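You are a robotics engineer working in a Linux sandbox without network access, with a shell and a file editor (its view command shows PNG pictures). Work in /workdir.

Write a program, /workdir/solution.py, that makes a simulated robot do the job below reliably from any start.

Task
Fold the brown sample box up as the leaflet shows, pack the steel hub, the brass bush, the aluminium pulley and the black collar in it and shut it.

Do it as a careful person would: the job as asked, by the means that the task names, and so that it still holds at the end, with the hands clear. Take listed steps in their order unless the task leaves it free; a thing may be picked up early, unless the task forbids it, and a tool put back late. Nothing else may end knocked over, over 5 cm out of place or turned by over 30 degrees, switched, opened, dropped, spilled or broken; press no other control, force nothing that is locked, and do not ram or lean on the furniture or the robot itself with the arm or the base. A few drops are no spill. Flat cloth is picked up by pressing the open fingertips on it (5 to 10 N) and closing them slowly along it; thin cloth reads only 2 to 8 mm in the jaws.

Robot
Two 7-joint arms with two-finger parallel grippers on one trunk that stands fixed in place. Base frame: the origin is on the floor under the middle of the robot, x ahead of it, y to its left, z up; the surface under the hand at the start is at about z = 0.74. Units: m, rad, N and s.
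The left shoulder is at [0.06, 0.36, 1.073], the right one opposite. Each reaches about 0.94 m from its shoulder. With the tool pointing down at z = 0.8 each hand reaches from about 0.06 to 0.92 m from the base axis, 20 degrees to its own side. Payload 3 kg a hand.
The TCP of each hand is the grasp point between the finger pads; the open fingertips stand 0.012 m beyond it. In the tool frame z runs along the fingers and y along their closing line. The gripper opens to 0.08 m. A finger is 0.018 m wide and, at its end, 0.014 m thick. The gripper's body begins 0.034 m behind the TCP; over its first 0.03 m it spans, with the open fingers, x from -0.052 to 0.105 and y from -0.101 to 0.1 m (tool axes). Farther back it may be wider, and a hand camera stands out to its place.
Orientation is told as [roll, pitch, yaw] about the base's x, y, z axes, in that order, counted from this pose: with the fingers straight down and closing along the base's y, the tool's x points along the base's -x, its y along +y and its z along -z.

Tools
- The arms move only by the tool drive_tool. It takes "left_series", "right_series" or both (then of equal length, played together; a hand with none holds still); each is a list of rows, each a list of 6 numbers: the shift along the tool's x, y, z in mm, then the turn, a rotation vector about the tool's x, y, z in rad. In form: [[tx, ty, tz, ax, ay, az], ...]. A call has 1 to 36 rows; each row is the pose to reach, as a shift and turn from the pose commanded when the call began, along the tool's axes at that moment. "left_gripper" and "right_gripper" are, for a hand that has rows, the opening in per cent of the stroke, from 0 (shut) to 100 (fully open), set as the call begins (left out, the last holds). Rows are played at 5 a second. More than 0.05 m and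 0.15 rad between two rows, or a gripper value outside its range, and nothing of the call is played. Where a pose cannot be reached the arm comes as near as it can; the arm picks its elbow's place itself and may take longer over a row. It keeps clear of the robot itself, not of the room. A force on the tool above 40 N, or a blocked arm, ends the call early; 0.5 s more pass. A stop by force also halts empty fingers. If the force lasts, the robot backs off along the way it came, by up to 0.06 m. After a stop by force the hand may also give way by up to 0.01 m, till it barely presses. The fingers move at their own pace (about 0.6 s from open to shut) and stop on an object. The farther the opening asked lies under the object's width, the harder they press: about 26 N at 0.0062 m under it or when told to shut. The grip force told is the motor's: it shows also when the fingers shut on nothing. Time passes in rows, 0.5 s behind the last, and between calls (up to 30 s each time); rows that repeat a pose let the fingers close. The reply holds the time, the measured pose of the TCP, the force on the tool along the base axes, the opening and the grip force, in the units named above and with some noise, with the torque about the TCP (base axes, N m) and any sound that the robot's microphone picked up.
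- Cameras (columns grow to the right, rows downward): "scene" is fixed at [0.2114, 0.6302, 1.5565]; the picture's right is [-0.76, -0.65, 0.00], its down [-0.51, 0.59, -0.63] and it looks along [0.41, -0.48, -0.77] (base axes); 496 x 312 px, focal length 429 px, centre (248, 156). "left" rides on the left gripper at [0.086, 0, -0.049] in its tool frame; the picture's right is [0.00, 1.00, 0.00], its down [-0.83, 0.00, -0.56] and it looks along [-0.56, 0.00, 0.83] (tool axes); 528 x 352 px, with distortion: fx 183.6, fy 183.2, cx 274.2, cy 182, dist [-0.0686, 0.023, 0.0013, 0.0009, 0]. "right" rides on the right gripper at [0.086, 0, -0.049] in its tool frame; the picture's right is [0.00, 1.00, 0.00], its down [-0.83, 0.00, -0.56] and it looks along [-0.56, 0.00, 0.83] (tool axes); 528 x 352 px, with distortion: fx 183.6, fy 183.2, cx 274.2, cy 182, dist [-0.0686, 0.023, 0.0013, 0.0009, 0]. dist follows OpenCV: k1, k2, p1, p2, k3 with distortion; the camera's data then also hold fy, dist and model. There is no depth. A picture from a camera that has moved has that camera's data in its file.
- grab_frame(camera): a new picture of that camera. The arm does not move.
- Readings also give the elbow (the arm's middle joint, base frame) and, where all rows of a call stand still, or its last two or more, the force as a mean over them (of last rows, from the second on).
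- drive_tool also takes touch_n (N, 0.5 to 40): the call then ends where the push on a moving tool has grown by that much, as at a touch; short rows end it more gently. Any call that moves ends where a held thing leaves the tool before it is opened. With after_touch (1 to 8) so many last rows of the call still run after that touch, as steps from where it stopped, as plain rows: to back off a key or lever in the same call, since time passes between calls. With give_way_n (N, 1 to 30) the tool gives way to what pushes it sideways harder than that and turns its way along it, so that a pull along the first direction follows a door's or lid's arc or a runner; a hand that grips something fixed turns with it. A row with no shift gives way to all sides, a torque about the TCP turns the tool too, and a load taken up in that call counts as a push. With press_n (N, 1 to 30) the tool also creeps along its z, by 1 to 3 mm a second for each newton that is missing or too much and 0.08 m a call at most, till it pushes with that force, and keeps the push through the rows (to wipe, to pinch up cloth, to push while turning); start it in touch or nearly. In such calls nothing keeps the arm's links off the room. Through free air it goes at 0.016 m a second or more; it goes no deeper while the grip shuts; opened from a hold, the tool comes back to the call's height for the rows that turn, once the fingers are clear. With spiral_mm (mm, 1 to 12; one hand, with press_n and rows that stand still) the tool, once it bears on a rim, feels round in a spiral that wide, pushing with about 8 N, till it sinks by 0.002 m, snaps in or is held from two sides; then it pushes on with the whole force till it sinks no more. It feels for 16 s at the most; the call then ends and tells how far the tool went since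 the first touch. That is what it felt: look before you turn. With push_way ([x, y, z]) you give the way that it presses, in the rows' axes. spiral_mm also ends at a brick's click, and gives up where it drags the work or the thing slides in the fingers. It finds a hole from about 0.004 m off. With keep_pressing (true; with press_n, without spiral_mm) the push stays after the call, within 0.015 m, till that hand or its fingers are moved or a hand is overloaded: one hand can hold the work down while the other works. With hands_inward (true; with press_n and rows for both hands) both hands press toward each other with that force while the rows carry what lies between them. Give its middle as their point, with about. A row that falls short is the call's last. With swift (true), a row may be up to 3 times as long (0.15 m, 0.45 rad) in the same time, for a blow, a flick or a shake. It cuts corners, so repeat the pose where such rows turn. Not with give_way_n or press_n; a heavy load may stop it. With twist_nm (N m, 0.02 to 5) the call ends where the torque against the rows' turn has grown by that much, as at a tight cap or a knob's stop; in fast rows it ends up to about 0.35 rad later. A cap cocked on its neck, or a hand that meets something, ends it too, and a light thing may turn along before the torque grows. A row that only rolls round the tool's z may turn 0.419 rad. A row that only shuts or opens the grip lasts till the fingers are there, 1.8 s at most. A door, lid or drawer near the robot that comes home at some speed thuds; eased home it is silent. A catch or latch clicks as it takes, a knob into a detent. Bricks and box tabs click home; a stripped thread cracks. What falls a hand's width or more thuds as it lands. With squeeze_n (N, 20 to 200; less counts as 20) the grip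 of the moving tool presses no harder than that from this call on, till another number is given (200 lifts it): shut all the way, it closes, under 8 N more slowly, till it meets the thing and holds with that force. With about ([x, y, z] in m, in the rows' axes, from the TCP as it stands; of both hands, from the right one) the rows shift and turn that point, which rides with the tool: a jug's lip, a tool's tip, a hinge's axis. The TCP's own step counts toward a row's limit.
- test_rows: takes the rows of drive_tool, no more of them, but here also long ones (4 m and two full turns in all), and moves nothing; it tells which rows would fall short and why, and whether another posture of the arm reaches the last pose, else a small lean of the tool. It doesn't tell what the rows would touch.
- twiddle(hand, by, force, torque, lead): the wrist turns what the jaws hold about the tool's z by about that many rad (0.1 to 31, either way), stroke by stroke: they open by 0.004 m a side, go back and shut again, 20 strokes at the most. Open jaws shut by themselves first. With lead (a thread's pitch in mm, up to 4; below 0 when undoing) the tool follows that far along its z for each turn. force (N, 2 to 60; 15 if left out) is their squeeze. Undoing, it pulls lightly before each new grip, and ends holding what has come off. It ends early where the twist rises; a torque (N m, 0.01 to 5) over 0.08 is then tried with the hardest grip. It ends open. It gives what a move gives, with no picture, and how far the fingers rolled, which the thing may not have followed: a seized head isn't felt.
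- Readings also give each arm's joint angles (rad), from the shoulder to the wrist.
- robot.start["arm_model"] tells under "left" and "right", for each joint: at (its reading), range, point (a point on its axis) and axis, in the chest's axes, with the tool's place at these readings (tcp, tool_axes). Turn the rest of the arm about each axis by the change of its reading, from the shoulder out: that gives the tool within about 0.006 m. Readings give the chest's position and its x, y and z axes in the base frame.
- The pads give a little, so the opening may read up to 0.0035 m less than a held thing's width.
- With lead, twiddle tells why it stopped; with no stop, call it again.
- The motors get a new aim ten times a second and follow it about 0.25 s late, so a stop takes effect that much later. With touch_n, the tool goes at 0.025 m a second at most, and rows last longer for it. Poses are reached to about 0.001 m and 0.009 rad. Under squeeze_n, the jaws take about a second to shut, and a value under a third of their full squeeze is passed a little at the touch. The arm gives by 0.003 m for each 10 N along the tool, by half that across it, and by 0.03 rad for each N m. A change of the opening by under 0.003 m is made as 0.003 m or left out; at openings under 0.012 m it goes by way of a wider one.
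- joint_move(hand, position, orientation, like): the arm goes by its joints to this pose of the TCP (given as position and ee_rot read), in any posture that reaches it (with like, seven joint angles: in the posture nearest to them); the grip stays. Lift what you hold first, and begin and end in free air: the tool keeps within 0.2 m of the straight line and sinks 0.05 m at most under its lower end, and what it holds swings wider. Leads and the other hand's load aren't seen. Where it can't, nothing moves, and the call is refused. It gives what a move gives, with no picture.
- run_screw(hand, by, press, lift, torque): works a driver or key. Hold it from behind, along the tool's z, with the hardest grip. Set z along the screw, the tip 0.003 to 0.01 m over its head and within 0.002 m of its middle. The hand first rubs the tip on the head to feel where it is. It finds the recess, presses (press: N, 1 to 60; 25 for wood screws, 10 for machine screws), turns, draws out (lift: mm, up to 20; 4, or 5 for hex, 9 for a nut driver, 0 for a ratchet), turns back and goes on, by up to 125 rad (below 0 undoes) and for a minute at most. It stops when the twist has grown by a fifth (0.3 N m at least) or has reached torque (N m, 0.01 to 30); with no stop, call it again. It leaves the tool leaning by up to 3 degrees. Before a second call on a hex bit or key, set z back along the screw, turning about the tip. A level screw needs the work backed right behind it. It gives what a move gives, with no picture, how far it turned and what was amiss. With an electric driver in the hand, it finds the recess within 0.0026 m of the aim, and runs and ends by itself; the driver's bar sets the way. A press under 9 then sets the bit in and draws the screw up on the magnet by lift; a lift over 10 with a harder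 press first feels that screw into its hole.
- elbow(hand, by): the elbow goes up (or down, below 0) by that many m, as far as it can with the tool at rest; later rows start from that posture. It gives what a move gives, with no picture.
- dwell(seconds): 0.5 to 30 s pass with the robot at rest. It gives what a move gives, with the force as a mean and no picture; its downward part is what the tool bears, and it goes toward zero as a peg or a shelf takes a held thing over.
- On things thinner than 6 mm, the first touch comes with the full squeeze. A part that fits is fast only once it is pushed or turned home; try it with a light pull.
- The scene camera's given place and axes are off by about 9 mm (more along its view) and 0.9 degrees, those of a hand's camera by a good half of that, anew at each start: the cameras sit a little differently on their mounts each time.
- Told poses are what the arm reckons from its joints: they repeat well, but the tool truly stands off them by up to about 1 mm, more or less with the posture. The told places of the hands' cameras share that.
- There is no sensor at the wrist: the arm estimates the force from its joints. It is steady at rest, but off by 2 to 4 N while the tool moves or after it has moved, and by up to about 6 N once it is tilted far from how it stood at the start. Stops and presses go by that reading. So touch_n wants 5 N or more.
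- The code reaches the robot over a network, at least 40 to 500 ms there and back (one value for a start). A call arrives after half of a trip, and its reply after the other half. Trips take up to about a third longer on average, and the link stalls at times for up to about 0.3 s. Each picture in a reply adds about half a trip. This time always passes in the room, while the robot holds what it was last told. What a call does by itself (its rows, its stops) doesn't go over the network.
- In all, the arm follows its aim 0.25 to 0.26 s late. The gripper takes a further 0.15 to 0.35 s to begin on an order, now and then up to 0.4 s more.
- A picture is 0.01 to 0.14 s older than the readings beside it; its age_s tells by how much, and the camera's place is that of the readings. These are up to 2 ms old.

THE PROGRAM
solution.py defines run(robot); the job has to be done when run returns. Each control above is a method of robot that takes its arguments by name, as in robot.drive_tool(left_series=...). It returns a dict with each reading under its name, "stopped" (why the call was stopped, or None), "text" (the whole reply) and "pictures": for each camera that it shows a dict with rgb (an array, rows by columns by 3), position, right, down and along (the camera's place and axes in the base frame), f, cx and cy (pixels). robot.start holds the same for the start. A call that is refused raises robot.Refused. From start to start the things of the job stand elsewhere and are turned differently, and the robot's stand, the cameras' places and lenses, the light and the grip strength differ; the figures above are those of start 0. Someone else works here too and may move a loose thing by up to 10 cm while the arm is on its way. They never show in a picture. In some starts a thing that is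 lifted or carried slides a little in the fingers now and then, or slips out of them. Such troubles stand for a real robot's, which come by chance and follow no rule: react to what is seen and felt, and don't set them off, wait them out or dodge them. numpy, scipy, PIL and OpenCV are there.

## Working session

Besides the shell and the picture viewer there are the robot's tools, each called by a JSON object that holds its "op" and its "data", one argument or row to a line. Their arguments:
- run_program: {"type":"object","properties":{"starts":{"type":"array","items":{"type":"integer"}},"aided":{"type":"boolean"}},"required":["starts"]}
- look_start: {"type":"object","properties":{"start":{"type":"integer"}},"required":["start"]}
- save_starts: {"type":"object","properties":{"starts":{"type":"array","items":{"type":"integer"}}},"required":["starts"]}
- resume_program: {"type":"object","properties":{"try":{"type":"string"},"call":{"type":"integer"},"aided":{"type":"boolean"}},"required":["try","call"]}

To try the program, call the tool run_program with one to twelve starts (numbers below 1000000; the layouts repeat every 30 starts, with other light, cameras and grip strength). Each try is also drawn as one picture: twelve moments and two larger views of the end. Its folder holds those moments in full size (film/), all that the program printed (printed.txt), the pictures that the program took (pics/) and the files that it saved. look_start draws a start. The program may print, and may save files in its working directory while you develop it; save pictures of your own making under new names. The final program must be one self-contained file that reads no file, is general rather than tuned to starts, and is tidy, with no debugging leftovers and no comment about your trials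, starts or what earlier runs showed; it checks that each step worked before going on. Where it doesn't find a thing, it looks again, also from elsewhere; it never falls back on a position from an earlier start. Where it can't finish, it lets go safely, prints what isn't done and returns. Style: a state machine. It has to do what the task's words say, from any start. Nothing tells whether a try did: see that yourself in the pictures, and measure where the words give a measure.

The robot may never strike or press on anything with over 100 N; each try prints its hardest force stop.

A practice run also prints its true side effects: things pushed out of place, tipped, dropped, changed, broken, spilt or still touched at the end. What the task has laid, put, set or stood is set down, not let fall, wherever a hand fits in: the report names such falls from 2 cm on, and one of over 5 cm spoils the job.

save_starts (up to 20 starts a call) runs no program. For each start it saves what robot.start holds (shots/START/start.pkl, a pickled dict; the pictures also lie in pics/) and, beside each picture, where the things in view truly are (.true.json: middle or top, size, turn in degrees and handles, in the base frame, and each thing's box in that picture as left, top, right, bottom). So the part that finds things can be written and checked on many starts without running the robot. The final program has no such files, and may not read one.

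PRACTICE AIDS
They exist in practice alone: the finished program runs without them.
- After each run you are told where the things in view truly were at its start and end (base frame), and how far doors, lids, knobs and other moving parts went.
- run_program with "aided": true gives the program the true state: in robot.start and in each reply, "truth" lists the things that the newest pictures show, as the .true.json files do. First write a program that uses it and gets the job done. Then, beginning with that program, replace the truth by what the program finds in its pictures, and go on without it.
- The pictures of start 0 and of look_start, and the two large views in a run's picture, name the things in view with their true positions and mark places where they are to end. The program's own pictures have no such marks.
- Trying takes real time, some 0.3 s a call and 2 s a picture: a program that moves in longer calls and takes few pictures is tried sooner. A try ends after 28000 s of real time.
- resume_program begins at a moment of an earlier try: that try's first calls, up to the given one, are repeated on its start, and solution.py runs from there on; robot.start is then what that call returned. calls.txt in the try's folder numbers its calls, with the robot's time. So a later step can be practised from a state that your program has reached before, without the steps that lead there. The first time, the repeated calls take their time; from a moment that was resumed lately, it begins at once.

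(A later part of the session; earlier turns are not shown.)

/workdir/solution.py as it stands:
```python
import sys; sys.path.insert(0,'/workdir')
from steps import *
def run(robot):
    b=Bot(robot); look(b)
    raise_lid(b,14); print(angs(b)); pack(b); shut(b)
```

```bash
cd /workdir && cat steps.py
```

```text
from lib import *
PARTS={'steel hub':24,'brass bush':16,'aluminium pulley':24,'black collar':20}
def parts(b):
    b.pic('right'); b.r=b.robot.dwell(seconds=0.5)
    return {n:np.array(thing(b.r,n)['centre'][:2])*1000 for n in PARTS if thing(b.r,n)}
def freeaz(P,name,p):
    best=None
    for az in range(180,360,15):
        d=np.array([-sn(az),cs(az)]); c=min([99]+[np.linalg.norm(p+s*d*k-q)-PARTS[n]-12 for n,q in P.items() if n!=name for s in(1,-1) for k in (30,47)])
        if best is None or min(c,15)>best[0]: best=(min(c,15),az)
    return best[1]
def park(b,name,xy):
    P=parts(b); p=P[name]; az=freeaz(P,name,p)
    b.go(right=tip(W0,ori(az),[*p,60]),right_gripper=100)
    P=parts(b); p=P[name]; az=freeaz(P,name,p)
    b.go(right=tip(W0,ori(az),[*p,35])); b.go(right=tip(W0,ori(az),[*p,4]),step=0.005)
    b.go(right=b.cmd['right'],right_gripper=0,squeeze_n=25,hold=5); print(name,b.r['right_width'])
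    b.go(right=[tip(W0,ori(az),[*p,35]),tip(W0,ori(270),[*xy,35])]); b.go(right=tip(W0,ori(270),[*xy,7]),step=0.005)
    b.go(right=tip(W0,ori(270),[*xy,4]),step=0.001)
    b.go(right=b.cmd['right'],right_gripper=75,hold=2); b.go(right=tip(W0,ori(270),[*xy,150]))
def drag(b,G):
    F=truebox(b.r)
    def P(F,z): return tip(F,ori(270),[0,-100,z])
    b.go(left=[P(F,60),P(F,10),P(F,6)],left_gripper=100); b.go(left=P(F,2),step=0.001)
    b.go(left=P(F,-1),step=0.002)
    b.go(left=[P(interp(F,G,t),-1) for t in np.linspace(0,1,13)[1:]],step=0.02); lg(b,'drag')
    b.go(left=[P(G,4),P(G,60)])
def look(b):
    b.pic('left'); b.r=b.robot.dwell(seconds=0.5)
def turn(b,**goal):
    """go to poses in the air, turning about the vertical the way joint 7 allows"""
    W={}
    for h,G in goal.items():
        A=b.cmd[h]; dead=88 if h=='right' else -71
        az=lambda M: (np.degrees(np.arctan2(-M[0,1],M[1,1]))+180-dead)%360 if 0 else (np.degrees(np.arctan2(M[0,1],-M[1,1]))-dead)%360
        a0,a1=az(A),az(G); d=a1-a0
        G0=T(rot('z',-d)@G[:3,:3],G[:3,3]); W[h]=[]
        for t in (1/3,2/3,1):
            M=interp(A,G0,t); M[:3,:3]=rot('z',d*t)@M[:3,:3]; W[h].append(M)
    b.air(**W)
def force(b,h): return b.F[:3,:3].T@b.r[h+'_contact_force']
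def lift_side(b,s,top=36,N=12,lean=1):
    F=b.F=truebox2(b.r); w,h=('left','right') if s<0 else ('right','left')
    az=180 if s<0 else 0
    def W(e,z,lean): return tip(F,ori(az,-s*lean),[s*e,s*15,z],(-9,0,12))
    def Hd(z): return tip(F,ori(s*90,0,s*17),[-s*30,s*30,z],(9,0,12))
    turn(b,**{h:Hd(100),w:W(170,100,0)})
    b.go(**{w:[W(139,20,lean),W(139,8,lean),W(139,4,lean),W(139,3,lean)],h:[Hd(25),Hd(12),Hd(7),Hd(6)]},**{w+'_gripper':100,h+'_gripper':70})
    b.go(**{w:W(139,-0.5,lean),h:Hd(2)},step=0.0007); b.go(**{h:Hd(-6)},step=0.002); lg(b,'down')
    e=132; b.go(**{w:W(e,-0.5,lean)},step=0.001)
    for i in range(5):
        n=s*force(b,w)[0]
        if n>N-1: break
        e-=min(4,(N-n)/1.3); b.go(**{w:W(e,-0.5,lean)},step=0.001)
    lg(b,f'in {e:.1f}')
    def arc(t): return W(e+48.5*(cs(t)-1)+1.5*sn(t), 48.5*sn(t)+1.5*(1-cs(t))-0.5,lean-t/10)
    t0=0
    for t in (4,8,14,20,28,top):
        b.go(**{w:[arc(a) for a in np.linspace(t0,t,4)[1:]]}); lg(b,f'arc {t}'); t0=t
    b.go(**{w:[W(140,30,0),W(160,60,0)]},step=0.01); b.go(**{h:[Hd(5),Hd(60)]}); lg(b,'rest')
def lift_side(b,s,top=38,N=9):
    F=b.F=truebox2(b.r); w,h=('left','right') if s<0 else ('right','left'); k='Ls' if s<0 else 'Rs'
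    E=F@T(rot('z',0 if s>0 else 180))
    def W(e,z,yaw=0,roll=0,lean=2): return tip(E,rot('z',yaw)@rot('x',roll)@ori(0,-lean),[e,15,z],(-9,0,12))
    def Hd(z): return tip(F,ori(s*90,0,s*17),[-s*30,s*30,z],(9,0,12))
    def st(): return f"N{s*force(b,w)[0]:.0f} {ang(b.r,k)} | "
    turn(b,**{h:Hd(100),w:W(170,100,3)})
    b.go(**{w:[W(142,20,3),W(142,8,3),W(142,4,3),W(142,3,3)],h:[Hd(25),Hd(12),Hd(7),Hd(6)]},**{w+'_gripper':100,h+'_gripper':70})
    b.go(**{w:W(142,-0.5,3),h:Hd(2)},step=0.0007); b.go(**{h:Hd(-7)},step=0.002); lg(b,'down')
    e=132; b.go(**{w:W(e,-0.5,3)},step=0.0015)
    for i in range(5):
        n=s*force(b,w)[0]
        if n>N-1: break
        e-=min(4,(N-n)); b.go(**{w:W(e,-0.5,3)},step=0.001)
    o=f'in {e:.1f} '+st()
    b.go(**{w:W(e,1.7,3,2.7)},step=0.001,astep=0.01); o+=st()
    b.go(**{w:W(e,1.7,-3,2.7)},astep=0.02); o+=st()
    def arc(t): return W(e-1+48.5*(cs(t)-1)+1.5*sn(t), 48.5*sn(t)-0.5,-3,2.7)
    t0=2.7
    for t in (8,14,20,28,top):
        b.go(**{w:[arc(a) for a in np.linspace(t0,t,5)[1:]]}); o+=st(); t0=t
    print(o)
    b.go(**{w:[W(142,25,-3,2.7),W(160,60)]},step=0.01); b.go(**{h:[Hd(5),Hd(60)]}); lg(b,'rest')
def lift_side(b,s,top=38,N=9,lean=2,up=4):
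    F=b.F=truebox2(b.r); w,h=('left','right') if s<0 else ('right','left'); k='Ls' if s<0 else 'Rs'
    def Hd(z): return tip(F,ori(s*90,0,s*17),[-s*30,s*30,z],(9,0,12))
    E=F@T(rot('z',0 if s>0 else 180))
    def W(e1,z1,e2,z2):
        R=rot('z',np.degrees((e2-e1)/100))@rot('x',np.degrees((z1-z2)/100))@ori(0,-lean)
        return tip(E,R,[(e1+e2)/2,15,(z1+z2)/2],(-9,0,12))
    def at(): return (np.linalg.inv(E)@meas(b.r,w)@[-.009,0,.012,1])[:3]*1000
    def st():
        p=at(); return f"{p[0]:.1f},{p[2]:.1f} N{s*force(b,w)[0]:.0f} {ang(b.r,k)} | "
    turn(b,**{h:Hd(100),w:W(170,100,170,100)})
    b.air(**{w:W(139,20,143,20),h:Hd(25)},**{w+'_gripper':100,h+'_gripper':70})
    b.go(**{h:[Hd(12),Hd(7),Hd(6)],w:[W(139,10,143,11),W(139,5,143,6),W(139,4,143,5)]})
    z0=-0.3-(at()[2]-4.5)+0.7
    b.go(**{h:Hd(2),w:W(139,z0,143,z0+1)},step=0.0006); b.go(**{h:Hd(-7)},step=0.002)
    o=st(); e=131; b.go(**{w:W(e,z0,e+4,z0+1)},step=0.0006)
    for i in range(4):
        n=s*force(b,w)[0]
        if n>N-1: break
        e-=min(3,(N-n)/1.2); b.go(**{w:W(e,z0,e+4,z0+1)},step=0.0006)
    o+=st()
    b.go(**{w:W(e,z0+up,e+4,z0)},step=0.0006)
    b.go(**{w:[W(e,z0+up,e,z0),W(e+4,z0+up,e,z0)]},step=0.0005); o+=st()
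    def arc(t):
        x=e+48.5*(cs(t)-1)+1.5*sn(t); z=48.5*(sn(t)-sn(3.5)); return W(x+4,z0+up+z,x,z0+z)
    b.go(**{w:[arc(t) for t in np.linspace(3.5,top,20)]}); o+=st()
    print(o)
    b.go(**{w:[W(142,25,142,25),W(160,60,160,60)]},step=0.01); b.go(**{h:[Hd(5),Hd(60)]}); lg(b,'rest')
def angs(b): return ' '.join(f"{k}{ang(b.r,k)}" for k in 'Ls Rs Lf Rf Lb Rb F Top In B Lid Lw Rw Fl'.split() if ang(b.r,k) is not None and abs(ang(b.r,k))>0.9)
def sides(b,top=140,wait=20):
    F=b.F=truebox2(b.r)
    def P(e,z,lean):
        return dict(left=tip(F,ori(180,lean),[-e,0,z],(-9,0,12)),right=tip(F,ori(0,-lean),[e,0,z],(-9,0,12)))
    def PP(l):
        ps=[P(*a) for a in l]; return {h:[p[h] for p in ps] for h in ('left','right')}
    turn(b,**P(150,80,0)); b.air(**P(142,30,0))
    def arc(t,sq): return (86.5+48.5*cs(t)+1.5*sn(t)-sq, max(3,48.5*sn(t)-10),0)
    def over(t,r=33): return (86.5+r*cs(t)+1.5*sn(t)-2,1.5+r*sn(t)-1.5*cs(t)-max(0,t-90)/30,-min(20,max(0,(t-90)/2)))
    b.go(**PP([(142,3,0),arc(14,-3)]),step=0.005)
    b.go(**PP([arc(14,3)]+[arc(t,4) for t in np.linspace(17,60,5)]),step=0.001)
    b.go(**PP([over(t) for t in range(90,top+1,10)]),step=0.002); b.r=b.robot.dwell(seconds=wait); print('over',angs(b))
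    b.go(**PP([over(t) for t in range(top,89,-10)]+[(110,32,0),(120,80,0)]),step=0.005); print('rest',angs(b))
def hold(b,h,F,az,x,y,depth=7):
    def Hd(z): return tip(F,ori(az),[x,y,z])
    b.air(**{h:Hd(20),h+'_gripper':100}); b.go(**{h:[Hd(10),Hd(6)]}); b.go(**{h:Hd(2)},step=0.0007); b.go(**{h:Hd(3-depth-2)},step=0.002)
    return Hd
def ears(b,sy,top=145,wait=10):
    F=b.F=truebox2(b.r); w,h=('right','left') if sy<0 else ('left','right'); az=-90 if sy<0 else 90
    def W(sx,t,z=12,gap=0,r=40):
        u=np.array([-sx*sn(t),sy*cs(t)]); n=np.array([sx*cs(t),sy*sn(t)])
        c=np.array([sx*88,sy*73.2])+r*u+n*(1.5+gap+14*abs(n[0])+9*abs(n[1]))
        return tip(F,ori(az),[*c,z])
    turn(b,**{h:tip(F,ori(-az),[0,(160 if sy<0 else -115),80]),w:W(1,-8,80,10)})
    Hd=hold(b,h,F,-az,0,160 if sy<0 else -115); lg(b,'hold')
    for sx in (1,-1):
        b.air(**{w:[W(sx,-8,65,10)],w+'_gripper':0}); b.go(**{w:W(sx,-8,12,10)},step=0.01)
        b.go(**{w:[W(sx,t) for t in np.linspace(-8,top,32)]}); print('over',angs(b),force(b,w).round()); b.r=b.robot.dwell(seconds=wait)
        b.go(**{w:[W(sx,t) for t in np.linspace(top,65,10)]+[W(sx,65,65)]},step=0.015)
    b.go(**{h:[Hd(5),Hd(80)]}); print('rest',angs(b))
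def look(b,c='scene'):
    b.pic(c); b.r=b.robot.dwell(seconds=0.5); b.F=truebox2(b.r)
def ears(b,sy,top=148,wait=10):
    F=b.F=truebox2(b.r); w,h=('right','left') if sy<0 else ('left','right'); az=-90 if sy<0 else 90
    def W(sx,t,z=12,gap=0,r=40):
        u=np.array([-sx*sn(t),sy*cs(t)]); n=np.array([sx*cs(t),sy*sn(t)]); l=np.interp(t,[40,90],[14,2])
        c=np.array([sx*87.5,sy*73.2])+r*u+n*(1.5+gap)
        return tip(F,ori(np.degrees(np.arctan2(n[1],n[0])),*(l*n)),[*c,z+l*0.16],(-9,0,12))
    turn(b,**{h:tip(F,ori(-az),[0,(160 if sy<0 else -115),80]),w:W(1,0,80,12)})
    Hd=hold(b,h,F,-az,0,160 if sy<0 else -115); lg(b,'hold')
    for sx in (1,-1):
        turn(b,**{w:W(sx,0,65,12)}); b.go(**{w:W(sx,0,11,12),w+'_gripper':0},step=0.01)
        o=''
        for a,c in ((0,top),):
            b.go(**{w:[W(sx,t,11) for t in np.linspace(a,c,34)]},step=0.004); o+=f"{angs(b)} {force(b,w).round()} | "
            if b.r['stopped']: print(o); raise SystemExit
        print(o); b.r=b.robot.dwell(seconds=wait)
        b.go(**{w:[W(sx,t,11) for t in np.linspace(top,70,10)]+[W(sx,70,65)]},step=0.015)
    b.go(**{h:[Hd(5),Hd(80)]}); print('rest',angs(b))
def walk(b,w,E,hinge,L,top,N=9,lean=2,up=4,v=0,k='F'):
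    def W(e1,z1,e2,z2):
        R=rot('z',np.degrees((e2-e1)/100))@rot('x',np.degrees((z1-z2)/100))@ori(0,-lean)
        return tip(E,R,[(e1+e2)/2,v,(z1+z2)/2],(-9,0,12))
    def at(): return (np.linalg.inv(E)@meas(b.r,w)@[-.009,0,.012,1])[:3]*1000
    def n(): return E[:3,0]@b.r[w+'_contact_force']
    def st():
        p=at(); return f"{p[0]:.1f},{p[2]:.1f} N{n():.0f} {ang(b.r,k)} | "
    e=hinge+L+4
    turn(b,**{w:W(e+10,70,e+14,70)}); b.air(**{w:W(e,20,e+4,21),w+'_gripper':100})
    b.go(**{w:[W(e,10,e+4,11),W(e,5,e+4,6),W(e,4,e+4,5)]})
    z0=0.4-(at()[2]-4.5); n0=n()
    b.go(**{w:W(e,z0,e+4,z0+1)},step=0.0006)
    o=st(); e-=7; b.go(**{w:W(e,z0,e+4,z0+1)},step=0.0006)
    for i in range(4):
        if n()>N-1: break
        e-=min(3,(N-n())/1.2); b.go(**{w:W(e,z0,e+4,z0+1)},step=0.0006)
    o+=st()
    b.go(**{w:W(e,z0+up,e+4,z0)},step=0.0006)
    b.go(**{w:[W(e,z0+up,e,z0),W(e+4,z0+up,e,z0)]},step=0.0005); o+=st()
    t0=np.degrees(3/L)
    def arc(t):
        x=e+L*(cs(t)-1)+1.5*sn(t); z=L*(sn(t)-sn(t0)); return W(x+4,z0+up+z,x,z0+z)
    b.go(**{w:[arc(t) for t in np.linspace(t0,top,20)]},step=0.003); o+=st()
    print(o,angs(b))
    return W
def chain(f,t,i,r,off=1.5):
    """(outward distance, height) of the point r along the inner wall, on its outer face"""
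    d=lambda a: np.array([cs(a),sn(a)])
    return np.array([76.6,1.5])+48*d(f)+6.7*d(f+t)+r*d(f+t+i)+off*d(f+t+i-90)
def walk(b,w,E,e0,N=9,lean=2,up=4,v=0,k='F',grip=100):
    span=grip*0.8+20
    def W(e1,z1,e2,z2,lean=lean):
        R=rot('z',np.degrees((e2-e1)/span))@rot('x',np.degrees((z1-z2)/span))@ori(0,-lean)
        return tip(E,R,[(e1+e2)/2,v,(z1+z2)/2],(-9,0,12))
    def at(): return (np.linalg.inv(E)@meas(b.r,w)@[-.009,0,.012,1])[:3]*1000
    def n(): return E[:3,0]@b.r[w+'_contact_force']
    def st():
        p=at(); return f"{p[0]:.1f},{p[2]:.1f} N{n():.0f} {ang(b.r,k)} | "
    e=e0+4
    turn(b,**{w:W(e+10,70,e+14,70)}); b.air(**{w:W(e,20,e+4,21),w+'_gripper':grip})
    b.go(**{w:[W(e,10,e+4,11),W(e,5,e+4,6),W(e,4,e+4,5)]})
    z0=0.4-(at()[2]-4.5); n0=n()
    b.go(**{w:W(e,z0,e+4,z0+1)},step=0.0006)
    o=st(); e-=7; b.go(**{w:W(e,z0,e+4,z0+1)},step=0.0006)
    for i in range(4):
        if n()>N-1: break
        e-=min(3,(N-n())/1.2); b.go(**{w:W(e,z0,e+4,z0+1)},step=0.0006)
    o+=st()
    b.go(**{w:W(e,z0+up,e+4,z0)},step=0.0006)
    b.go(**{w:[W(e,z0+up,e,z0),W(e+4,z0+up,e,z0)]},step=0.0005); o+=st()
    print(o)
    return W,e-e0,z0
def front_up(b):
    F=b.F
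    W,de,z0=walk(b,'right',F@T(rot('z',-90)),179,N=7)
    def edge(f):
        p=chain(f,.46*f,.46*f,47.7); k=max(0,1-f/25)*4; return W(p[0]+de+k,z0+max(0,p[1]-4)+k,p[0]+de,z0+max(0,p[1]-4))
    def face(f,t,r,lean):
        p=chain(f,t,t,r); return W(*p,*p,-lean)
    b.go(right=[edge(f) for f in np.linspace(1.5,32,16)],step=0.003); lg(b,'a')
    b.go(right=[face(45,20,32,0)],step=0.003); lg(b,'b')
    b.go(right=[face(58,21,32,3),face(70,22,33,8),face(80,23,33,12),face(90,25,34,15)],step=0.003); lg(b,'d')
    b.go(right=[face(91,36,34,15)],step=0.003); lg(b,'e'); b.r=b.robot.dwell(seconds=12)
    b.go(right=[face(90,25,34,15),face(70,22,33,8),face(45,15,33,0),face(35,10,33,0)],step=0.01); lg(b,'rest')
    b.go(right=W(170,120,170,120))
def roll(b):
    F=b.F; az=0
    def S(oA,z,w): return tip(F,ori(az,-4),[0,-(oA+w/2),z])
    def face(f,t,i,r=36,w=48):
        p=chain(f,t,i,r); a=f+t+i; return S(p[0]+7+7*sn(a)*abs(sn(a)),p[1]+7*abs(sn(a)*cs(a)),w)
    p=chain(50,33,1,34)
    turn(b,left=tip(F,ori(90),[0,160,80]),right=S(p[0]+34,120,48))
    Hd=hold(b,'left',F,90,0,160)
    b.air(right=S(p[0]+30,p[1],48),right_gripper=60)
    b.go(right=[face(52,33,2),face(62,40,3),face(75,50,8),face(88,58,12)],step=0.004); lg(b,'a')
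    b.go(right=[face(90,65,13),face(90,75,15)],step=0.002); lg(b,'b')
    b.go(right=[S(40,45,48)],step=0.002); lg(b,'c')
    b.go(right=[S(40,38,48)],step=0.002); lg(b,'d')
    b.go(right=[S(42,38,36)],right_gripper=45,step=0.002,hold=2); lg(b,'e')
    b.go(right=[S(42,22,36)],step=0.002); lg(b,'f')
    for w in (28,20,14,9):
        b.go(right=[S(78.1-w,20,w)],right_gripper=w/0.8,step=0.002,hold=2); lg(b,f"w{w} {b.r['right_width']} {b.r['right_finger_force']}")
    b.go(right=[S(68.5,20,9.6)],right_gripper=0,hold=3); lg(b,f"shut {b.r['right_width']} {b.r['right_finger_force']}")
    b.go(right=[S(68.5,20,9.6)],right_gripper=50,hold=3); b.go(right=S(68.5,100,9.6),left=[Hd(80)]); lg(b,'rest')
def carry(b,G,az=0):
    F=b.F
    P=lambda F,z: tip(F,ori(az),[0,-73.3,z])
    turn(b,right=P(F,70)); b.go(right=P(F,25),right_gripper=50,step=0.01)
    b.go(right=P(F,25),right_gripper=0,squeeze_n=30,hold=4)
    b.go(right=[P(interp(F,G,t),26.5) for t in np.linspace(0,1,13)]+[P(G,25)],step=0.02)
    b.go(right=P(G,25),right_gripper=50,hold=2); b.go(right=P(G,90)); lg(b,'carried')
def wing(b,s):
    F=b.F; w,h=('left','right') if s<0 else ('right','left')
    def Hd(z): return tip(F,ori(s*90,0,s*15),[-s*25,210,z],(9,0,12))
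    E=F@T(rot('z',0 if s>0 else 180),[0,.203,0])
    turn(b,**{h:Hd(100),w:tip(E,ori(0),[170,0,100])})
    b.air(**{h:Hd(25),h+'_gripper':70})
    b.go(**{h:[Hd(12),Hd(7),Hd(6)]}); b.go(**{h:Hd(2)},step=0.0007); b.go(**{h:Hd(-7)},step=0.002)
    W,de,z0=walk(b,w,E,121,k='Lw' if s<0 else 'Rw',grip=60)
    def arc(t):
        x=82.2+de+38.8*cs(t)+1.5*sn(t); z=38.8*(sn(t)-sn(4.4)); return W(x+3,z0+3+z,x,z0+z)
    b.go(**{w:[arc(t) for t in np.linspace(4.4,48,20)]}); print(angs(b))
    b.go(**{w:[W(128,25,128,25),W(150,70,150,70)]},step=0.01); b.go(**{h:[Hd(5),Hd(70)]}); lg(b,'rest')
def wings(b,top=150,wait=10):
    F=b.F
    def P(e,z,lean):
        return dict(left=tip(F,ori(180,lean),[-e,203,z],(-9,0,12)),right=tip(F,ori(0,-lean),[e,203,z],(-9,0,12)))
    def PP(l):
        ps=[P(*a) for a in l]; return {h:[p[h] for p in ps] for h in ('left','right')}
    turn(b,**P(140,80,0)); b.air(**P(128,30,0),left_gripper=50,right_gripper=50)
    def arc(t,sq): return (82.2+38.8*cs(t)+1.5*sn(t)-sq, max(3,38.8*sn(t)-10),0)
    def over(t,r=27): return (82.2+r*cs(t)+1.5*sn(t)-2,1.5+r*sn(t)-1.5*cs(t)-max(0,t-90)/30,-min(20,max(0,(t-90)/2)))
    b.go(**PP([(128,3,0),arc(18,-3)]),step=0.005)
    b.go(**PP([arc(18,3)]+[arc(t,4) for t in np.linspace(21,60,5)]),step=0.001); print(angs(b))
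    b.go(**PP([over(t) for t in range(90,top+1,10)]),step=0.002); lg(b,'over')
    return PP,over
def lift(b,w,E,hinge,L,k,grip=100,N=12,up=5,top=48,lean=2):
    span=grip*0.8+24
    def W(e1,z1,e2,z2):
        R=rot('z',np.degrees((e2-e1)/span))@rot('x',np.degrees((z1-z2)/span))@ori(0,-lean)
        return tip(E,R,[(e1+e2)/2,0,(z1+z2)/2],(-9,0,12))
    def fing(y): return (np.linalg.inv(E)@meas(b.r,w)@[-.009,y,.012,1])[:3]*1000
    def n(): return E[:3,0]@b.r[w+'_contact_force']
    def st(): return f"{fing(-span/2000)[2]:.1f}/{fing(span/2000)[2]:.1f} N{n():.0f} {ang(b.r,k)} | "
    e0=hinge+L
    for t in range(3):
        e=e0+4
        b.air(**{w:W(e,20,e+3,20),w+'_gripper':grip})
        b.go(**{w:[W(e,8,e+3,8),W(e,4,e+3,4.5)]},step=0.005)
        z0=-0.5; b.go(**{w:W(e,z0,e+3,z0+1)},step=0.0006); o=st()
        e-=8; b.go(**{w:W(e,z0,e+3,z0+1)},step=0.0006)
        for i in range(4):
            if n()>N-1: break
            e-=min(3,(N-n())/1.2); b.go(**{w:W(e,z0,e+3,z0+1)},step=0.0006)
        o+=st()
        b.go(**{w:W(e,z0+up,e+3,z0)},step=0.0006); o+=st()
        b.go(**{w:[W(e,z0+up,e,z0),W(e+3,z0+up,e,z0)]},step=0.0005); o+=st()
        t0=np.degrees(3/L)
        def arc(t):
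            x=e+L*(cs(t)-1)+1.5*sn(t); z=L*(sn(t)-sn(t0)); return W(x+3,z0+up+z,x,z0+z)
        for a,c in ((t0,15),(15,30),(30,top)):
            b.go(**{w:[arc(t) for t in np.linspace(a,c,9)]},step=0.003); o+=st()
        print(k,o); ok=ang(b.r,k)>30
        b.go(**{w:[W(e0+8,25,e0+8,25)]},step=0.01)
        if ok: break
    b.go(**{w:W(e0+30,70,e0+30,70)})
def press(b,h,Hd):
    b.air(**{h:Hd(25),h+'_gripper':70})
    b.go(**{h:[Hd(12),Hd(7),Hd(6)]}); b.go(**{h:Hd(2)},step=0.0007); b.go(**{h:Hd(-8)},step=0.002)
def RW(E,x,z,lam=40,off=9): return tip(E,ori(180,lam),[x,0,z],(off,0,12))
def prebend(b,top=45):
    F=b.F=truebox2(b.r); E=F@T(rot('z',90))
    P=lambda F,z: tip(F,ori(0),[0,-73.3,z])
    tilt=lambda a: F@T(p=[0,-.078,0])@T(rot('x',a))@T(p=[0,.078,0])
    turn(b,right=P(F,70),left=RW(E,330,80)); b.air(left=RW(E,325,30),left_gripper=0)
    b.go(right=P(F,22),right_gripper=50,step=0.01)
    b.go(right=P(F,22),right_gripper=0,squeeze_n=50,hold=4); lg(b,'pinch')
    b.go(right=P(tilt(8),23),astep=0.02); lg(b,'tilt'); print([ (t['name'][17:],t['centre']) for t in b.r['truth'] if 'flap' in t['name']])
    b.go(left=[RW(E,320,15),RW(E,290,15)],step=0.005); lg(b,'under')
    b.go(right=P(F,22),astep=0.02); lg(b,'down')
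    def arc(t,r=218): return RW(E,76.6+r*cs(t)+1.5*sn(t),1.5+r*sn(t)-1.5*cs(t))
    for a,c in ((5,20),(20,35),(35,top)):
        b.go(left=[arc(t) for t in np.linspace(a,c,8)],step=0.01); lg(b,f'arc{c}'); print(angs(b))
    b.r=b.robot.dwell(seconds=3)
    b.go(left=[arc(t) for t in np.linspace(top,6,12)]+[RW(E,330,25),RW(E,340,100)],step=0.02); print(angs(b))
    b.go(right=P(F,22),right_gripper=50,hold=2); b.go(right=P(F,120)); lg(b,'done')
def rampfold(b,w,h,E,hinge,Hd,k,top=165,wait=10):
    def inner(t,r=30): return RW(E,hinge+r*cs(t)+1.5*sn(t),1.5+r*sn(t)-1.5*cs(t))
    def outer(t,r=30): return RW(E,hinge+r*cs(t)+1.5*sn(t),1.5+r*sn(t)-1.5*cs(t),off=-9)
    turn(b,**{h:Hd(100),w:RW(E,hinge+60,100)})
    b.air(**{w:RW(E,hinge+50,30),w+'_gripper':0,h:Hd(60),h+'_gripper':70})
    b.go(**{w:[RW(E,hinge+48,15),RW(E,hinge+28,15)]},step=0.005); lg(b,'under')
    b.go(**{h:Hd(7)},step=0.004); b.go(**{h:Hd(2)},step=0.0007); b.go(**{h:Hd(-8)},step=0.002); lg(b,'down'); print(angs(b))
    for a,c in ((50,90),(90,136)):
        b.go(**{w:[inner(t) for t in np.linspace(a,c,10)]},step=0.003); lg(b,f'{c}'); print(ang(b.r,k))
    if top>140:
        b.go(**{w:[outer(138)]},step=0.003)
        for t in range(145,top+1,10):
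            b.go(**{w:[outer(t)]},step=0.002); print(t,ang(b.r,k),force(b,w).round())
            if abs(force(b,w)[2])>16: break
    b.r=b.robot.dwell(seconds=wait)
    b.go(**{w:[outer(140),inner(136)]+[inner(t) for t in np.linspace(130,80,6)]+[RW(E,hinge+40,100)]},step=0.01)
    b.go(**{h:[Hd(5),Hd(100)]},step=0.02); lg(b,'rest'); print(angs(b))
def wings2(b,top=165,ss=(-1,1)):
    for s in ss:
        F=b.F=truebox2(b.r); w,h=('left','right') if s<0 else ('right','left'); k='Lw' if s<0 else 'Rw'
        def Hd(z): return tip(F,ori(s*90),[-s*42,208,z])
        rampfold(b,w,h,F@T(rot('z',0 if s>0 else 180))@T(p=[0,s*.2095,0]),82.2,Hd,k,top)
def flap2(b,top=165):
    F=b.F=truebox2(b.r)
    def Hd(z): return tip(F,ori(-90),[0,165,z])
    rampfold(b,'left','right',F@T(rot('z',90)),267.7,Hd,'Fl',top)
def split(M):
    up=-M[:3,2]; a=np.degrees(np.arccos(np.clip(up[2],-1,1))); l=up[:2]/max(np.linalg.norm(up[:2]),1e-9)*a
    x=(rot([-l[1],l[0],0],-a) if a>1e-6 else np.eye(3))@M[:3,0]
    return np.degrees(np.arctan2(x[1],x[0])),l
def turn(b,**goal):
    W={}
    for h,G in goal.items():
        A=b.cmd[h]; dead=88 if h=='right' else -71
        (a0,l0),(a1,l1)=split(A),split(G); a0=(a0-dead)%360; a1=(a1-dead)%360
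        W[h]=[T(ori(dead+a0+(a1-a0)*t,*(l0+(l1-l0)*t)),A[:3,3]*(1-t)+G[:3,3]*t) for t in np.linspace(0,1,7)[1:]]
    b.air(**W)
def RC(E,x,z,lam=20): return tip(E,ori(0,lam),[x,0,z],(-9,0,12))
def rampfold(b,w,h,E,hinge,Hd,k,top=55,wait=2):
    def inner(t,r=28): return RC(E,hinge+r*cs(t)+1.5*sn(t),1.5+r*sn(t)-1.5*cs(t))
    def edge(t,z): return RC(E,hinge+38.8*cs(t)+1.5*sn(t)-(38.8*sn(t)-z)*0.364-1,z)
    turn(b,**{h:Hd(100),w:RC(E,hinge+60,100)})
    b.air(**{w:RC(E,hinge+50,30),w+'_gripper':0,h:Hd(60),h+'_gripper':70})
    b.go(**{w:[RC(E,hinge+46,9),RC(E,hinge+33,9)]},step=0.004); lg(b,'under')
    b.go(**{h:Hd(7)},step=0.004); b.go(**{h:Hd(2)},step=0.0007); b.go(**{h:Hd(-8)},step=0.002); lg(b,'down'); print(ang(b.r,k))
    b.go(**{w:[edge(30,11),edge(42,16),edge(55,21)]},step=0.002); lg(b,'55'); print(ang(b.r,k))
    if top>60:
        b.go(**{w:[inner(t) for t in np.linspace(75,140,10)]},step=0.003); print(140,ang(b.r,k),force(b,w).round())
        for t in range(150,top+1,10):
            b.go(**{w:[inner(t)]},step=0.002); print(t,ang(b.r,k),force(b,w).round())
            if abs(force(b,w)[2])>16: break
    b.r=b.robot.dwell(seconds=wait)
    if top>60: b.go(**{w:[inner(t) for t in np.linspace(140,80,6)]},step=0.01)
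    b.go(**{w:[RC(E,hinge+45,30),RC(E,hinge+50,100)]},step=0.01)
    b.go(**{h:[Hd(5),Hd(100)]},step=0.02); lg(b,'rest'); print(ang(b.r,k))
def wings2(b,ss=(-1,1)):
    for s in ss:
        F=b.F=truebox2(b.r); w,h=('left','right') if s<0 else ('right','left'); k='Lw' if s<0 else 'Rw'
        def Hd(z): return tip(F,ori(s*90,0,s*12),[-s*30,212,z],(9,0,12))
        rampfold(b,w,h,F@T(rot('z',0 if s>0 else 180))@T(p=[0,s*.2095,0]),82.2,Hd,k)
def flap2(b,top=170):
    F=b.F=truebox2(b.r)
    def Hd(z): return tip(F,ori(-90),[0,175,z])
    rampfold(b,'left','right',F@T(rot('z',90)),267.7,Hd,'Fl',top,10)
def lift(b,w,E,hinge,L,k,grip=100,N=11,up=5,top=48,lean=-0.5,g=5,cyc=2):
    span=grip*0.8+20; m=1
    def W(e1,z1,e2,z2):
        if m<0: e1,z1,e2,z2=e2,z2,e1,z1
        R=rot('z',np.degrees((e2-e1)/span))@rot('x',np.degrees((z1-z2)/span))@ori(0,-lean)
        return tip(E,R,[(e1+e2)/2,0,(z1+z2)/2],(-9,0,12))
    def n(): return E[:3,0]@b.r[w+'_contact_force']
    def st(): return f"N{n():.0f} {ang(b.r,k)} | "
    e0=hinge+L; e=e0+4; z0=-0.5
    b.air(**{w:W(e,20,e+g,20),w+'_gripper':grip})
    b.go(**{w:[W(e,8,e+g,8),W(e,4,e+g,4.5)]},step=0.005)
    b.go(**{w:W(e,z0,e+g,z0+1)},step=0.0006)
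    e-=8; b.go(**{w:W(e,z0,e+g,z0+1)},step=0.0006)
    for i in range(4):
        if n()>N-1: break
        e-=min(3,(N-n())/1.2); b.go(**{w:W(e,z0,e+g,z0+1)},step=0.0006)
    o=st()
    for c in range(cyc):
        b.go(**{w:[W(e,z0+up,e+g,z0),W(e,z0+up,e,z0),W(e+g,z0+up,e,z0)]},step=0.0007); m=-m; o+=st()
    t0=11
    def arc(t):
        x=e+L*(cs(t)-cs(t0/2))+1.5*sn(t); z=L*(sn(t)-sn(t0)); return W(x,z0+z,x+g,z0+z+up)
    for a,c in ((t0,30),(30,top)):
        b.go(**{w:[arc(t) for t in np.linspace(a,c,9)]},step=0.0015); o+=st()
    print(k,o)
    b.go(**{w:[W(e0+8,25,e0+8,25),W(e0+30,70,e0+30,70)]},step=0.01)
def wings1(b):
    for s in (-1,1):
        F=b.F=truebox2(b.r); w,h=('left','right') if s<0 else ('right','left'); k='Lw' if s<0 else 'Rw'
        def Hd(z): return tip(F,ori(s*90,0,s*15),[-s*42,212,z],(9,0,12))
        EE=lambda: truebox2(b.r)@T(rot('z',0 if s>0 else 180))@T(p=[0,s*.207,0])
        turn(b,**{h:Hd(100),w:tip(EE(),ori(0),[160,0,100])})
        press(b,h,Hd)
        lift(b,w,EE(),82.2,38.8,k,grip=40)
        b.go(**{h:[Hd(5),Hd(70)]}); lg(b,'rest')
def wings(b,top=160,wait=10):
    F=b.F=truebox2(b.r)
    def P(e,z,lean):
        return dict(left=tip(F,ori(180,lean),[-e,207,z],(-9,0,12)),right=tip(F,ori(0,-lean),[e,207,z],(-9,0,12)))
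    def PP(l):
        ps=[P(*a) for a in l]; return {h:[p[h] for p in ps] for h in ('left','right')}
    turn(b,**P(140,80,0)); b.air(**P(128,30,0),left_gripper=40,right_gripper=40)
    def arc(t,sq): return (82.2+38.8*cs(t)+1.5*sn(t)-sq, max(3,38.8*sn(t)-10),0)
    def over(t,r=28): return (82.2+r*cs(t)+1.5*sn(t)-2,1.5+r*sn(t)-1.5*cs(t)-max(0,t-90)/30,-min(20,max(0,(t-90)/2)))
    b.go(**PP([(128,3,0),arc(18,-3)]),step=0.005)
    b.go(**PP([arc(18,3)]+[arc(t,4) for t in np.linspace(21,60,5)]),step=0.001); print(angs(b))
    b.go(**PP([over(t) for t in range(90,131,10)]),step=0.002); lg(b,'over')
    for t in range(140,top+1,10):
        b.go(**PP([over(t)]),step=0.002); print(t,ang(b.r,'Lw'),ang(b.r,'Rw'),force(b,'left').round(),force(b,'right').round())
    b.r=b.robot.dwell(seconds=wait)
    b.go(**PP([over(t) for t in range(top,89,-10)]+[(110,32,0),(120,80,0)]),step=0.005); print('rest',angs(b))
def flap(b,top=170,wait=10):
    F=b.F=truebox2(b.r); E=F@T(rot('z',90)); w='left'
    def Hd(z): return tip(F,ori(-90),[0,170,z])
    turn(b,right=Hd(100),left=tip(E,ori(0),[340,0,100]))
    press(b,'right',Hd)
    lift(b,w,E,267.7,38.8,'Fl',grip=70)
    def over(t,r=28): return RC(E,267.7+r*cs(t)+1.5*sn(t)-2,1.5+r*sn(t)-1.5*cs(t)-max(0,t-90)/30,min(20,max(0,(t-90)/2)))
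    def arc(t,sq): return RC(E,267.7+38.8*cs(t)+1.5*sn(t)-sq, max(3,38.8*sn(t)-10),0)
    b.air(left=RC(E,315,20,0)); b.go(left=[RC(E,315,3,0),arc(18,-3)],step=0.005)
    b.go(left=[arc(18,3)]+[arc(t,4) for t in np.linspace(21,60,5)],step=0.001); print(angs(b))
    b.go(left=[over(t) for t in range(90,131,10)],step=0.002); lg(b,'over')
    for t in range(140,top+1,10):
        b.go(left=[over(t)],step=0.002); print(t,ang(b.r,'Fl'),force(b,'left').round())
    b.r=b.robot.dwell(seconds=wait)
    b.go(left=[over(t) for t in range(top,89,-10)]+[RC(E,300,32,0),RC(E,310,90,0)],step=0.005)
    b.go(right=[Hd(5),Hd(90)]); lg(b,'rest')
def lidpt(B,L,s,off=1.5):
    d=lambda a: np.array([cs(a),sn(a)])
    return np.array([76.6,1.5])+48.1*d(B)+s*d(B+L)+off*d(B+L-90)
def raise_lid(b,top=25,wait=10):
    F=b.F=truebox2(b.r); E=F@T(rot('z',90))
    P=lambda F,z: tip(F,ori(0),[0,-73.3,z])
    tilt=lambda a: F@T(p=[0,-.078,0])@T(rot('x',a))@T(p=[0,.078,0])
    turn(b,right=P(F,70),left=RC(E,295,80)); b.air(left=RC(E,290,30),left_gripper=0)
    b.go(right=P(F,22),right_gripper=50,step=0.01)
    b.go(right=P(F,22),right_gripper=0,squeeze_n=50,hold=4)
    b.go(right=P(tilt(10),23),astep=0.02); lg(b,'tilt')
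    b.go(left=[RC(E,285,12),RC(E,254,12)],step=0.005); lg(b,'under')
    b.go(right=P(F,22),left=RC(E,254,14),astep=0.02); lg(b,'down')
    def at(B,L,s=126): return RC(E,*lidpt(B,L,s))
    for path in ([(3,2),(10,8),(20,12),(35,13)],[(50,13),(65,13)],[(80,13),(90,13)],[(90,top)]):
        b.go(left=[at(*p) for p in path],step=0.008); print(path[-1],angs(b),force(b,'left').round(),force(b,'right').round())
    b.r=b.robot.dwell(seconds=wait)
    b.go(left=[at(90,13),at(75,5),at(60,0),at(45,0),at(30,0)],step=0.015); b.go(left=RC(E,290,220))
    b.go(right=P(F,22),right_gripper=50,hold=2); b.go(right=P(F,120)); look(b); lg(b,'raised')
def pack(b):
    F=b.F
    for name,xy in (('steel hub',(-30,-28)),('aluminium pulley',(30,24)),('black collar',(36,-30)),('brass bush',(-36,24))):
        turn(b,right=tip(W0,ori(180),[600,-280,200])); b.pic('right'); b.r=b.robot.dwell(seconds=0.5)
        p=np.array(thing(b.r,name)['centre'][:2])*1000; az=split(tip(F,ori(-90),[0,0,0]))[0]
        turn(b,right=tip(W0,ori(az),[*p,100])); b.go(right=tip(W0,ori(az),[*p,35]),right_gripper=(2*PARTS[name]+16)/.8); b.go(right=tip(W0,ori(az),[*p,5]),step=0.005)
        g=lambda t: print(name,t,b.r['right_width'],b.r['right_finger_force'],b.r['right_position'],thing(b.r,name)['centre'],b.r['text'].split('\n')[-1][:60])
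        b.go(right=b.cmd['right'],right_gripper=0,squeeze_n=40,hold=5); g('shut')
        b.go(right=tip(W0,ori(az),[*p,16]),step=0.003); g('16')
        b.go(right=tip(W0,ori(az),[*p,90]),step=0.02); g('90'); b.air(right=tip(F,ori(-90),[*xy,90])); f1=b.robot.dwell(seconds=1)['right_mean force']
        b.go(right=tip(F,ori(-90),[*xy,14]),step=0.005); b.go(right=tip(F,ori(-90),[*xy,7.5]),step=0.0007); lg(b,name)
        b.go(right=b.cmd['right'],right_gripper=(2*PARTS[name]+5)/.8,hold=3); b.go(right=tip(F,ori(-90),[*xy,90]),step=0.01); print(f1,b.robot.dwell(seconds=1)['right_mean force'])
    b.go(right=tip(F,ori(-90),[60,-200,150])); look(b); lg(b,'packed')
def shut(b):
    F=b.F=truebox2(b.r); E=F@T(rot('z',90))
    def at(B,L,s=115,off=1.5): return RC(E,*lidpt(B,L,s,off),np.interp(L,[50,85],[20,0]))
    b.air(left=at(40,0))
    for path in ([(55,5),(70,15),(90,25)],[(90,45)],[(90,60)],[(90,70)],[(90,78)],[(90,85)],[(90,90)],[(90,91.5)]):
        b.go(left=[at(*p) for p in path],step=0.004); lg(b,str(path[-1]))
    b.r=b.robot.dwell(seconds=5); lg(b,'held')
    b.go(left=at(90,90,115,8),step=0.001); lg(b,'up8')
    b.go(left=at(90,90,115,150),step=0.01); look(b); lg(b,'free')
    b.r=b.robot.dwell(seconds=20); print(angs(b))
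```

```bash
cd /workdir && cat runs/065_start13/solution.py; cat at.sh last.sh; ls runs/067_start13; cat runs/067_start13/printed.txt | tail -30
```

```text
import sys; sys.path.insert(0,'/workdir')
from steps import *
def run(robot):
    b=Bot(robot); look(b)
    for s in (-1,1):
        F=b.F=truebox2(b.r); w,h=('left','right') if s<0 else ('right','left'); k='Lw' if s<0 else 'Rw'
        def Hd(z): return tip(F,ori(s*90,0,s*15),[-s*40,212,z],(9,0,12))
        EE=lambda: truebox2(b.r)@T(rot('z',0 if s>0 else 180))@T(p=[0,s*.207,0]); E=EE()
        turn(b,**{h:Hd(100),w:tip(E,ori(0),[150,0,100])})
        b.air(**{w:tip(E,ori(0),[135,0,20]),w+'_gripper':40})
        press(b,h,Hd); lg(b,'held'); zt=0.1 if s<0 else 1.2
        trials=[(1,5,12,2,-2,5,1.5),(-1,5,12,2,-2,5,1.5),(1,5,12,2,-4,5,1.5),(-1,5,12,2,-6,5,1.5),(1,5,9,2,-4,5,1.5),(1,5,12,2,-4,5,1.5)]
        for it,(m,g,N,lean1,lean2,up,low) in enumerate(trials):
            span=52; z0=zt-0.7; lean=lean1
            def W(e1,z1,e2,z2):
                if m<0: e1,z1,e2,z2=e2,z2,e1,z1
                R=rot('z',np.degrees((e2-e1)/span))@rot('x',np.degrees((z1-z2)/span))@ori(0,-lean)
                return tip(E,R,[(e1+e2)/2,0,(z1+z2)/2+max(0,-lean)*0.31],(-9,0,12))
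            def fing(y): return (np.linalg.inv(E)@meas(b.r,w)@[-.009,y*m*span/2000,.012,1])[:3]*1000
            def n(): return E[:3,0]@b.r[w+'_contact_force']
            def st():
                p,q=fing(-1),fing(1)
                return f"{p[2]-zt:.1f}/{q[2]-zt:.1f} N{n():.0f} {ang(b.r,k)}|"
            b.go(**{w:[W(126,8,126+g,8),W(126,zt+3,126+g,zt+4)]},step=0.005); b.go(**{w:W(126,z0,126+g,z0+1.5)},step=0.0005)
            e=120; b.go(**{w:W(e,z0,e+g,z0+1.5)},step=0.0005); 
            for i in range(5):
                if n()>N-1: break
                e-=min(2,(N-n())/1.5); b.go(**{w:W(e,z0,e+g,z0+1.5)},step=0.0005)
            o=f'm{m} N{N} l{lean2}: e{e:.1f} {ang(b.r,k)}|'
            hi,lo=zt+up,zt+low
            b.go(**{w:W(e,hi,e+g,lo)},step=0.0005); o+=st()
            b.go(**{w:[W(e,hi,e,lo),W(e+g,hi,e,lo)]},step=0.0005); o+=st(); lean=lean2
            b.go(**{w:W(e+g,lo,e,hi)},step=0.0005,astep=0.015); o+=st()
            b.go(**{w:[W(e,lo,e,hi),W(e,lo,e+g,hi)]},step=0.0005); o+=st()
            if it==len(trials)-1:
                e-=0.7
                b.go(**{w:W(e,hi,e+g,lo)},step=0.0005); o+=st()
                b.go(**{w:[W(e,hi,e,lo),W(e+g,hi,e,lo)]},step=0.0005); o+=st()
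                L=38.8
                def arc(t):
                    x=e+L*(cs(t)-cs(12)); z=L*(sn(t)-sn(15)); return W(x+g,hi+z,x,lo+z)
                for a,c in ((15,30),(30,50)):
                    b.go(**{w:[arc(t) for t in np.linspace(a,c,9)]},step=0.0015); o+=st()
            print(o)
            b.go(**{w:W(133,10,133,10)},step=0.003)
        b.go(**{w:W(150,70,150,70)}); b.go(**{h:[Hd(5),Hd(70)]}); lg(b,'end')
    wings(b,160); look(b); flap(b,170); look(b); print(angs(b))
#!/bin/bash
d=$(ls -dt /workdir/runs/*/ | head -1); [ -n "$2" ] && d=$(ls -d /workdir/runs/$2*/)
awk -v t=$1 '($2-t)^2<0.5' $d/calls.txt; tail -1 $d/calls.txt
#!/bin/bash
d=$(ls -dt /workdir/runs/*/ | head -1); echo $d; head -${1:-100} $d/printed.txt | cut -c1-220
Try 046 call 125 = ears done, hands up. (lg prints the clock; ./at.sh clock gives the call number)
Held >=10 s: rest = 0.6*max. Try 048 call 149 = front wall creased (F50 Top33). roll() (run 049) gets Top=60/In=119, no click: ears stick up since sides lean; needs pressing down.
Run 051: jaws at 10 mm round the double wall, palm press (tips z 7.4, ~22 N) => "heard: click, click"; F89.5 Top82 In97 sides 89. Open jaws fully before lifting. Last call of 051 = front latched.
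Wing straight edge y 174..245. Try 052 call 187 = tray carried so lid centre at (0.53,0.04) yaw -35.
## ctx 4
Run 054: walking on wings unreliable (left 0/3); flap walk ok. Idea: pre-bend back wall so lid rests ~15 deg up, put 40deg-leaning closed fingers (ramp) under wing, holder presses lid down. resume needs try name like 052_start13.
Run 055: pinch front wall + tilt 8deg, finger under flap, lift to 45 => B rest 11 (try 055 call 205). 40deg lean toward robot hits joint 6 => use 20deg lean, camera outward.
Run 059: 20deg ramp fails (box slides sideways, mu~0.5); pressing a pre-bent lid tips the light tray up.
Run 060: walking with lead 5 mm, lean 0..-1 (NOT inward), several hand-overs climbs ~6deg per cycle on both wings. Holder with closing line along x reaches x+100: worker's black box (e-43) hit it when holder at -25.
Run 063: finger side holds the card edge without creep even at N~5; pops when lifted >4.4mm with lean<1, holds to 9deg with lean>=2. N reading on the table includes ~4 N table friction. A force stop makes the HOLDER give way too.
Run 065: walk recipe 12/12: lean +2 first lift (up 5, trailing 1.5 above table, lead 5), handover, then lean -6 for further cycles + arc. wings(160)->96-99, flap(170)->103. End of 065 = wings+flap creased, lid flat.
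calls.txt
film
film.png
pics
printed.txt
solution.py
Traceback (most recent call last):
  File "solution.py", line 5, in run
    raise_lid(b,14); print(angs(b)); pack(b); shut(b)
                                     ~~~~^^^
  File "/workdir/steps.py", line 484, in pack
    turn(b,right=tip(W0,ori(az),[*p,100])); b.go(right=tip(W0,ori(az),[*p,35]),right_gripper=(2*PARTS[name]+16)/.8); b.go(right=tip(W0,ori(az),[*p,5]),step=0.005)
    ~~~~^^^^^^^^^^^^^^^^^^^^^^^^^^^^^^^^^^
  File "/workdir/steps.py", line 365, in turn
    b.air(**W)
    ~~~~~^^^^^
  File "/workdir/lib.py", line 51, in air
    s.quiet=True; s.go(**kw)
                  ~~~~^^^^^^
  File "/workdir/lib.py", line 31, in go
    d,a=dist(W[h][i],W[h][i+1]); k=max(k,int(np.ceil(d/step-1e-6)),int(np.ceil(a/astep-1e-6)))
        ~~~~^^^^^^^^^^^^^^^^^^^
  File "/workdir/lib.py", line 16, in dist
    return np.linalg.norm(A[:3,3]-B[:3,3]), Rot.from_matrix(A[:3,:3].T@B[:3,:3]).magnitude()
                                            ~~~~~~~~~~~~~~~^^^^^^^^^^^^^^^^^^^^^
  File "scipy/spatial/transform/_rotation.pyx", line 1159, in scipy.spatial.transform._rotation.Rotation.from_matrix
numpy.linalg.LinAlgError: SVD did not converge
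```

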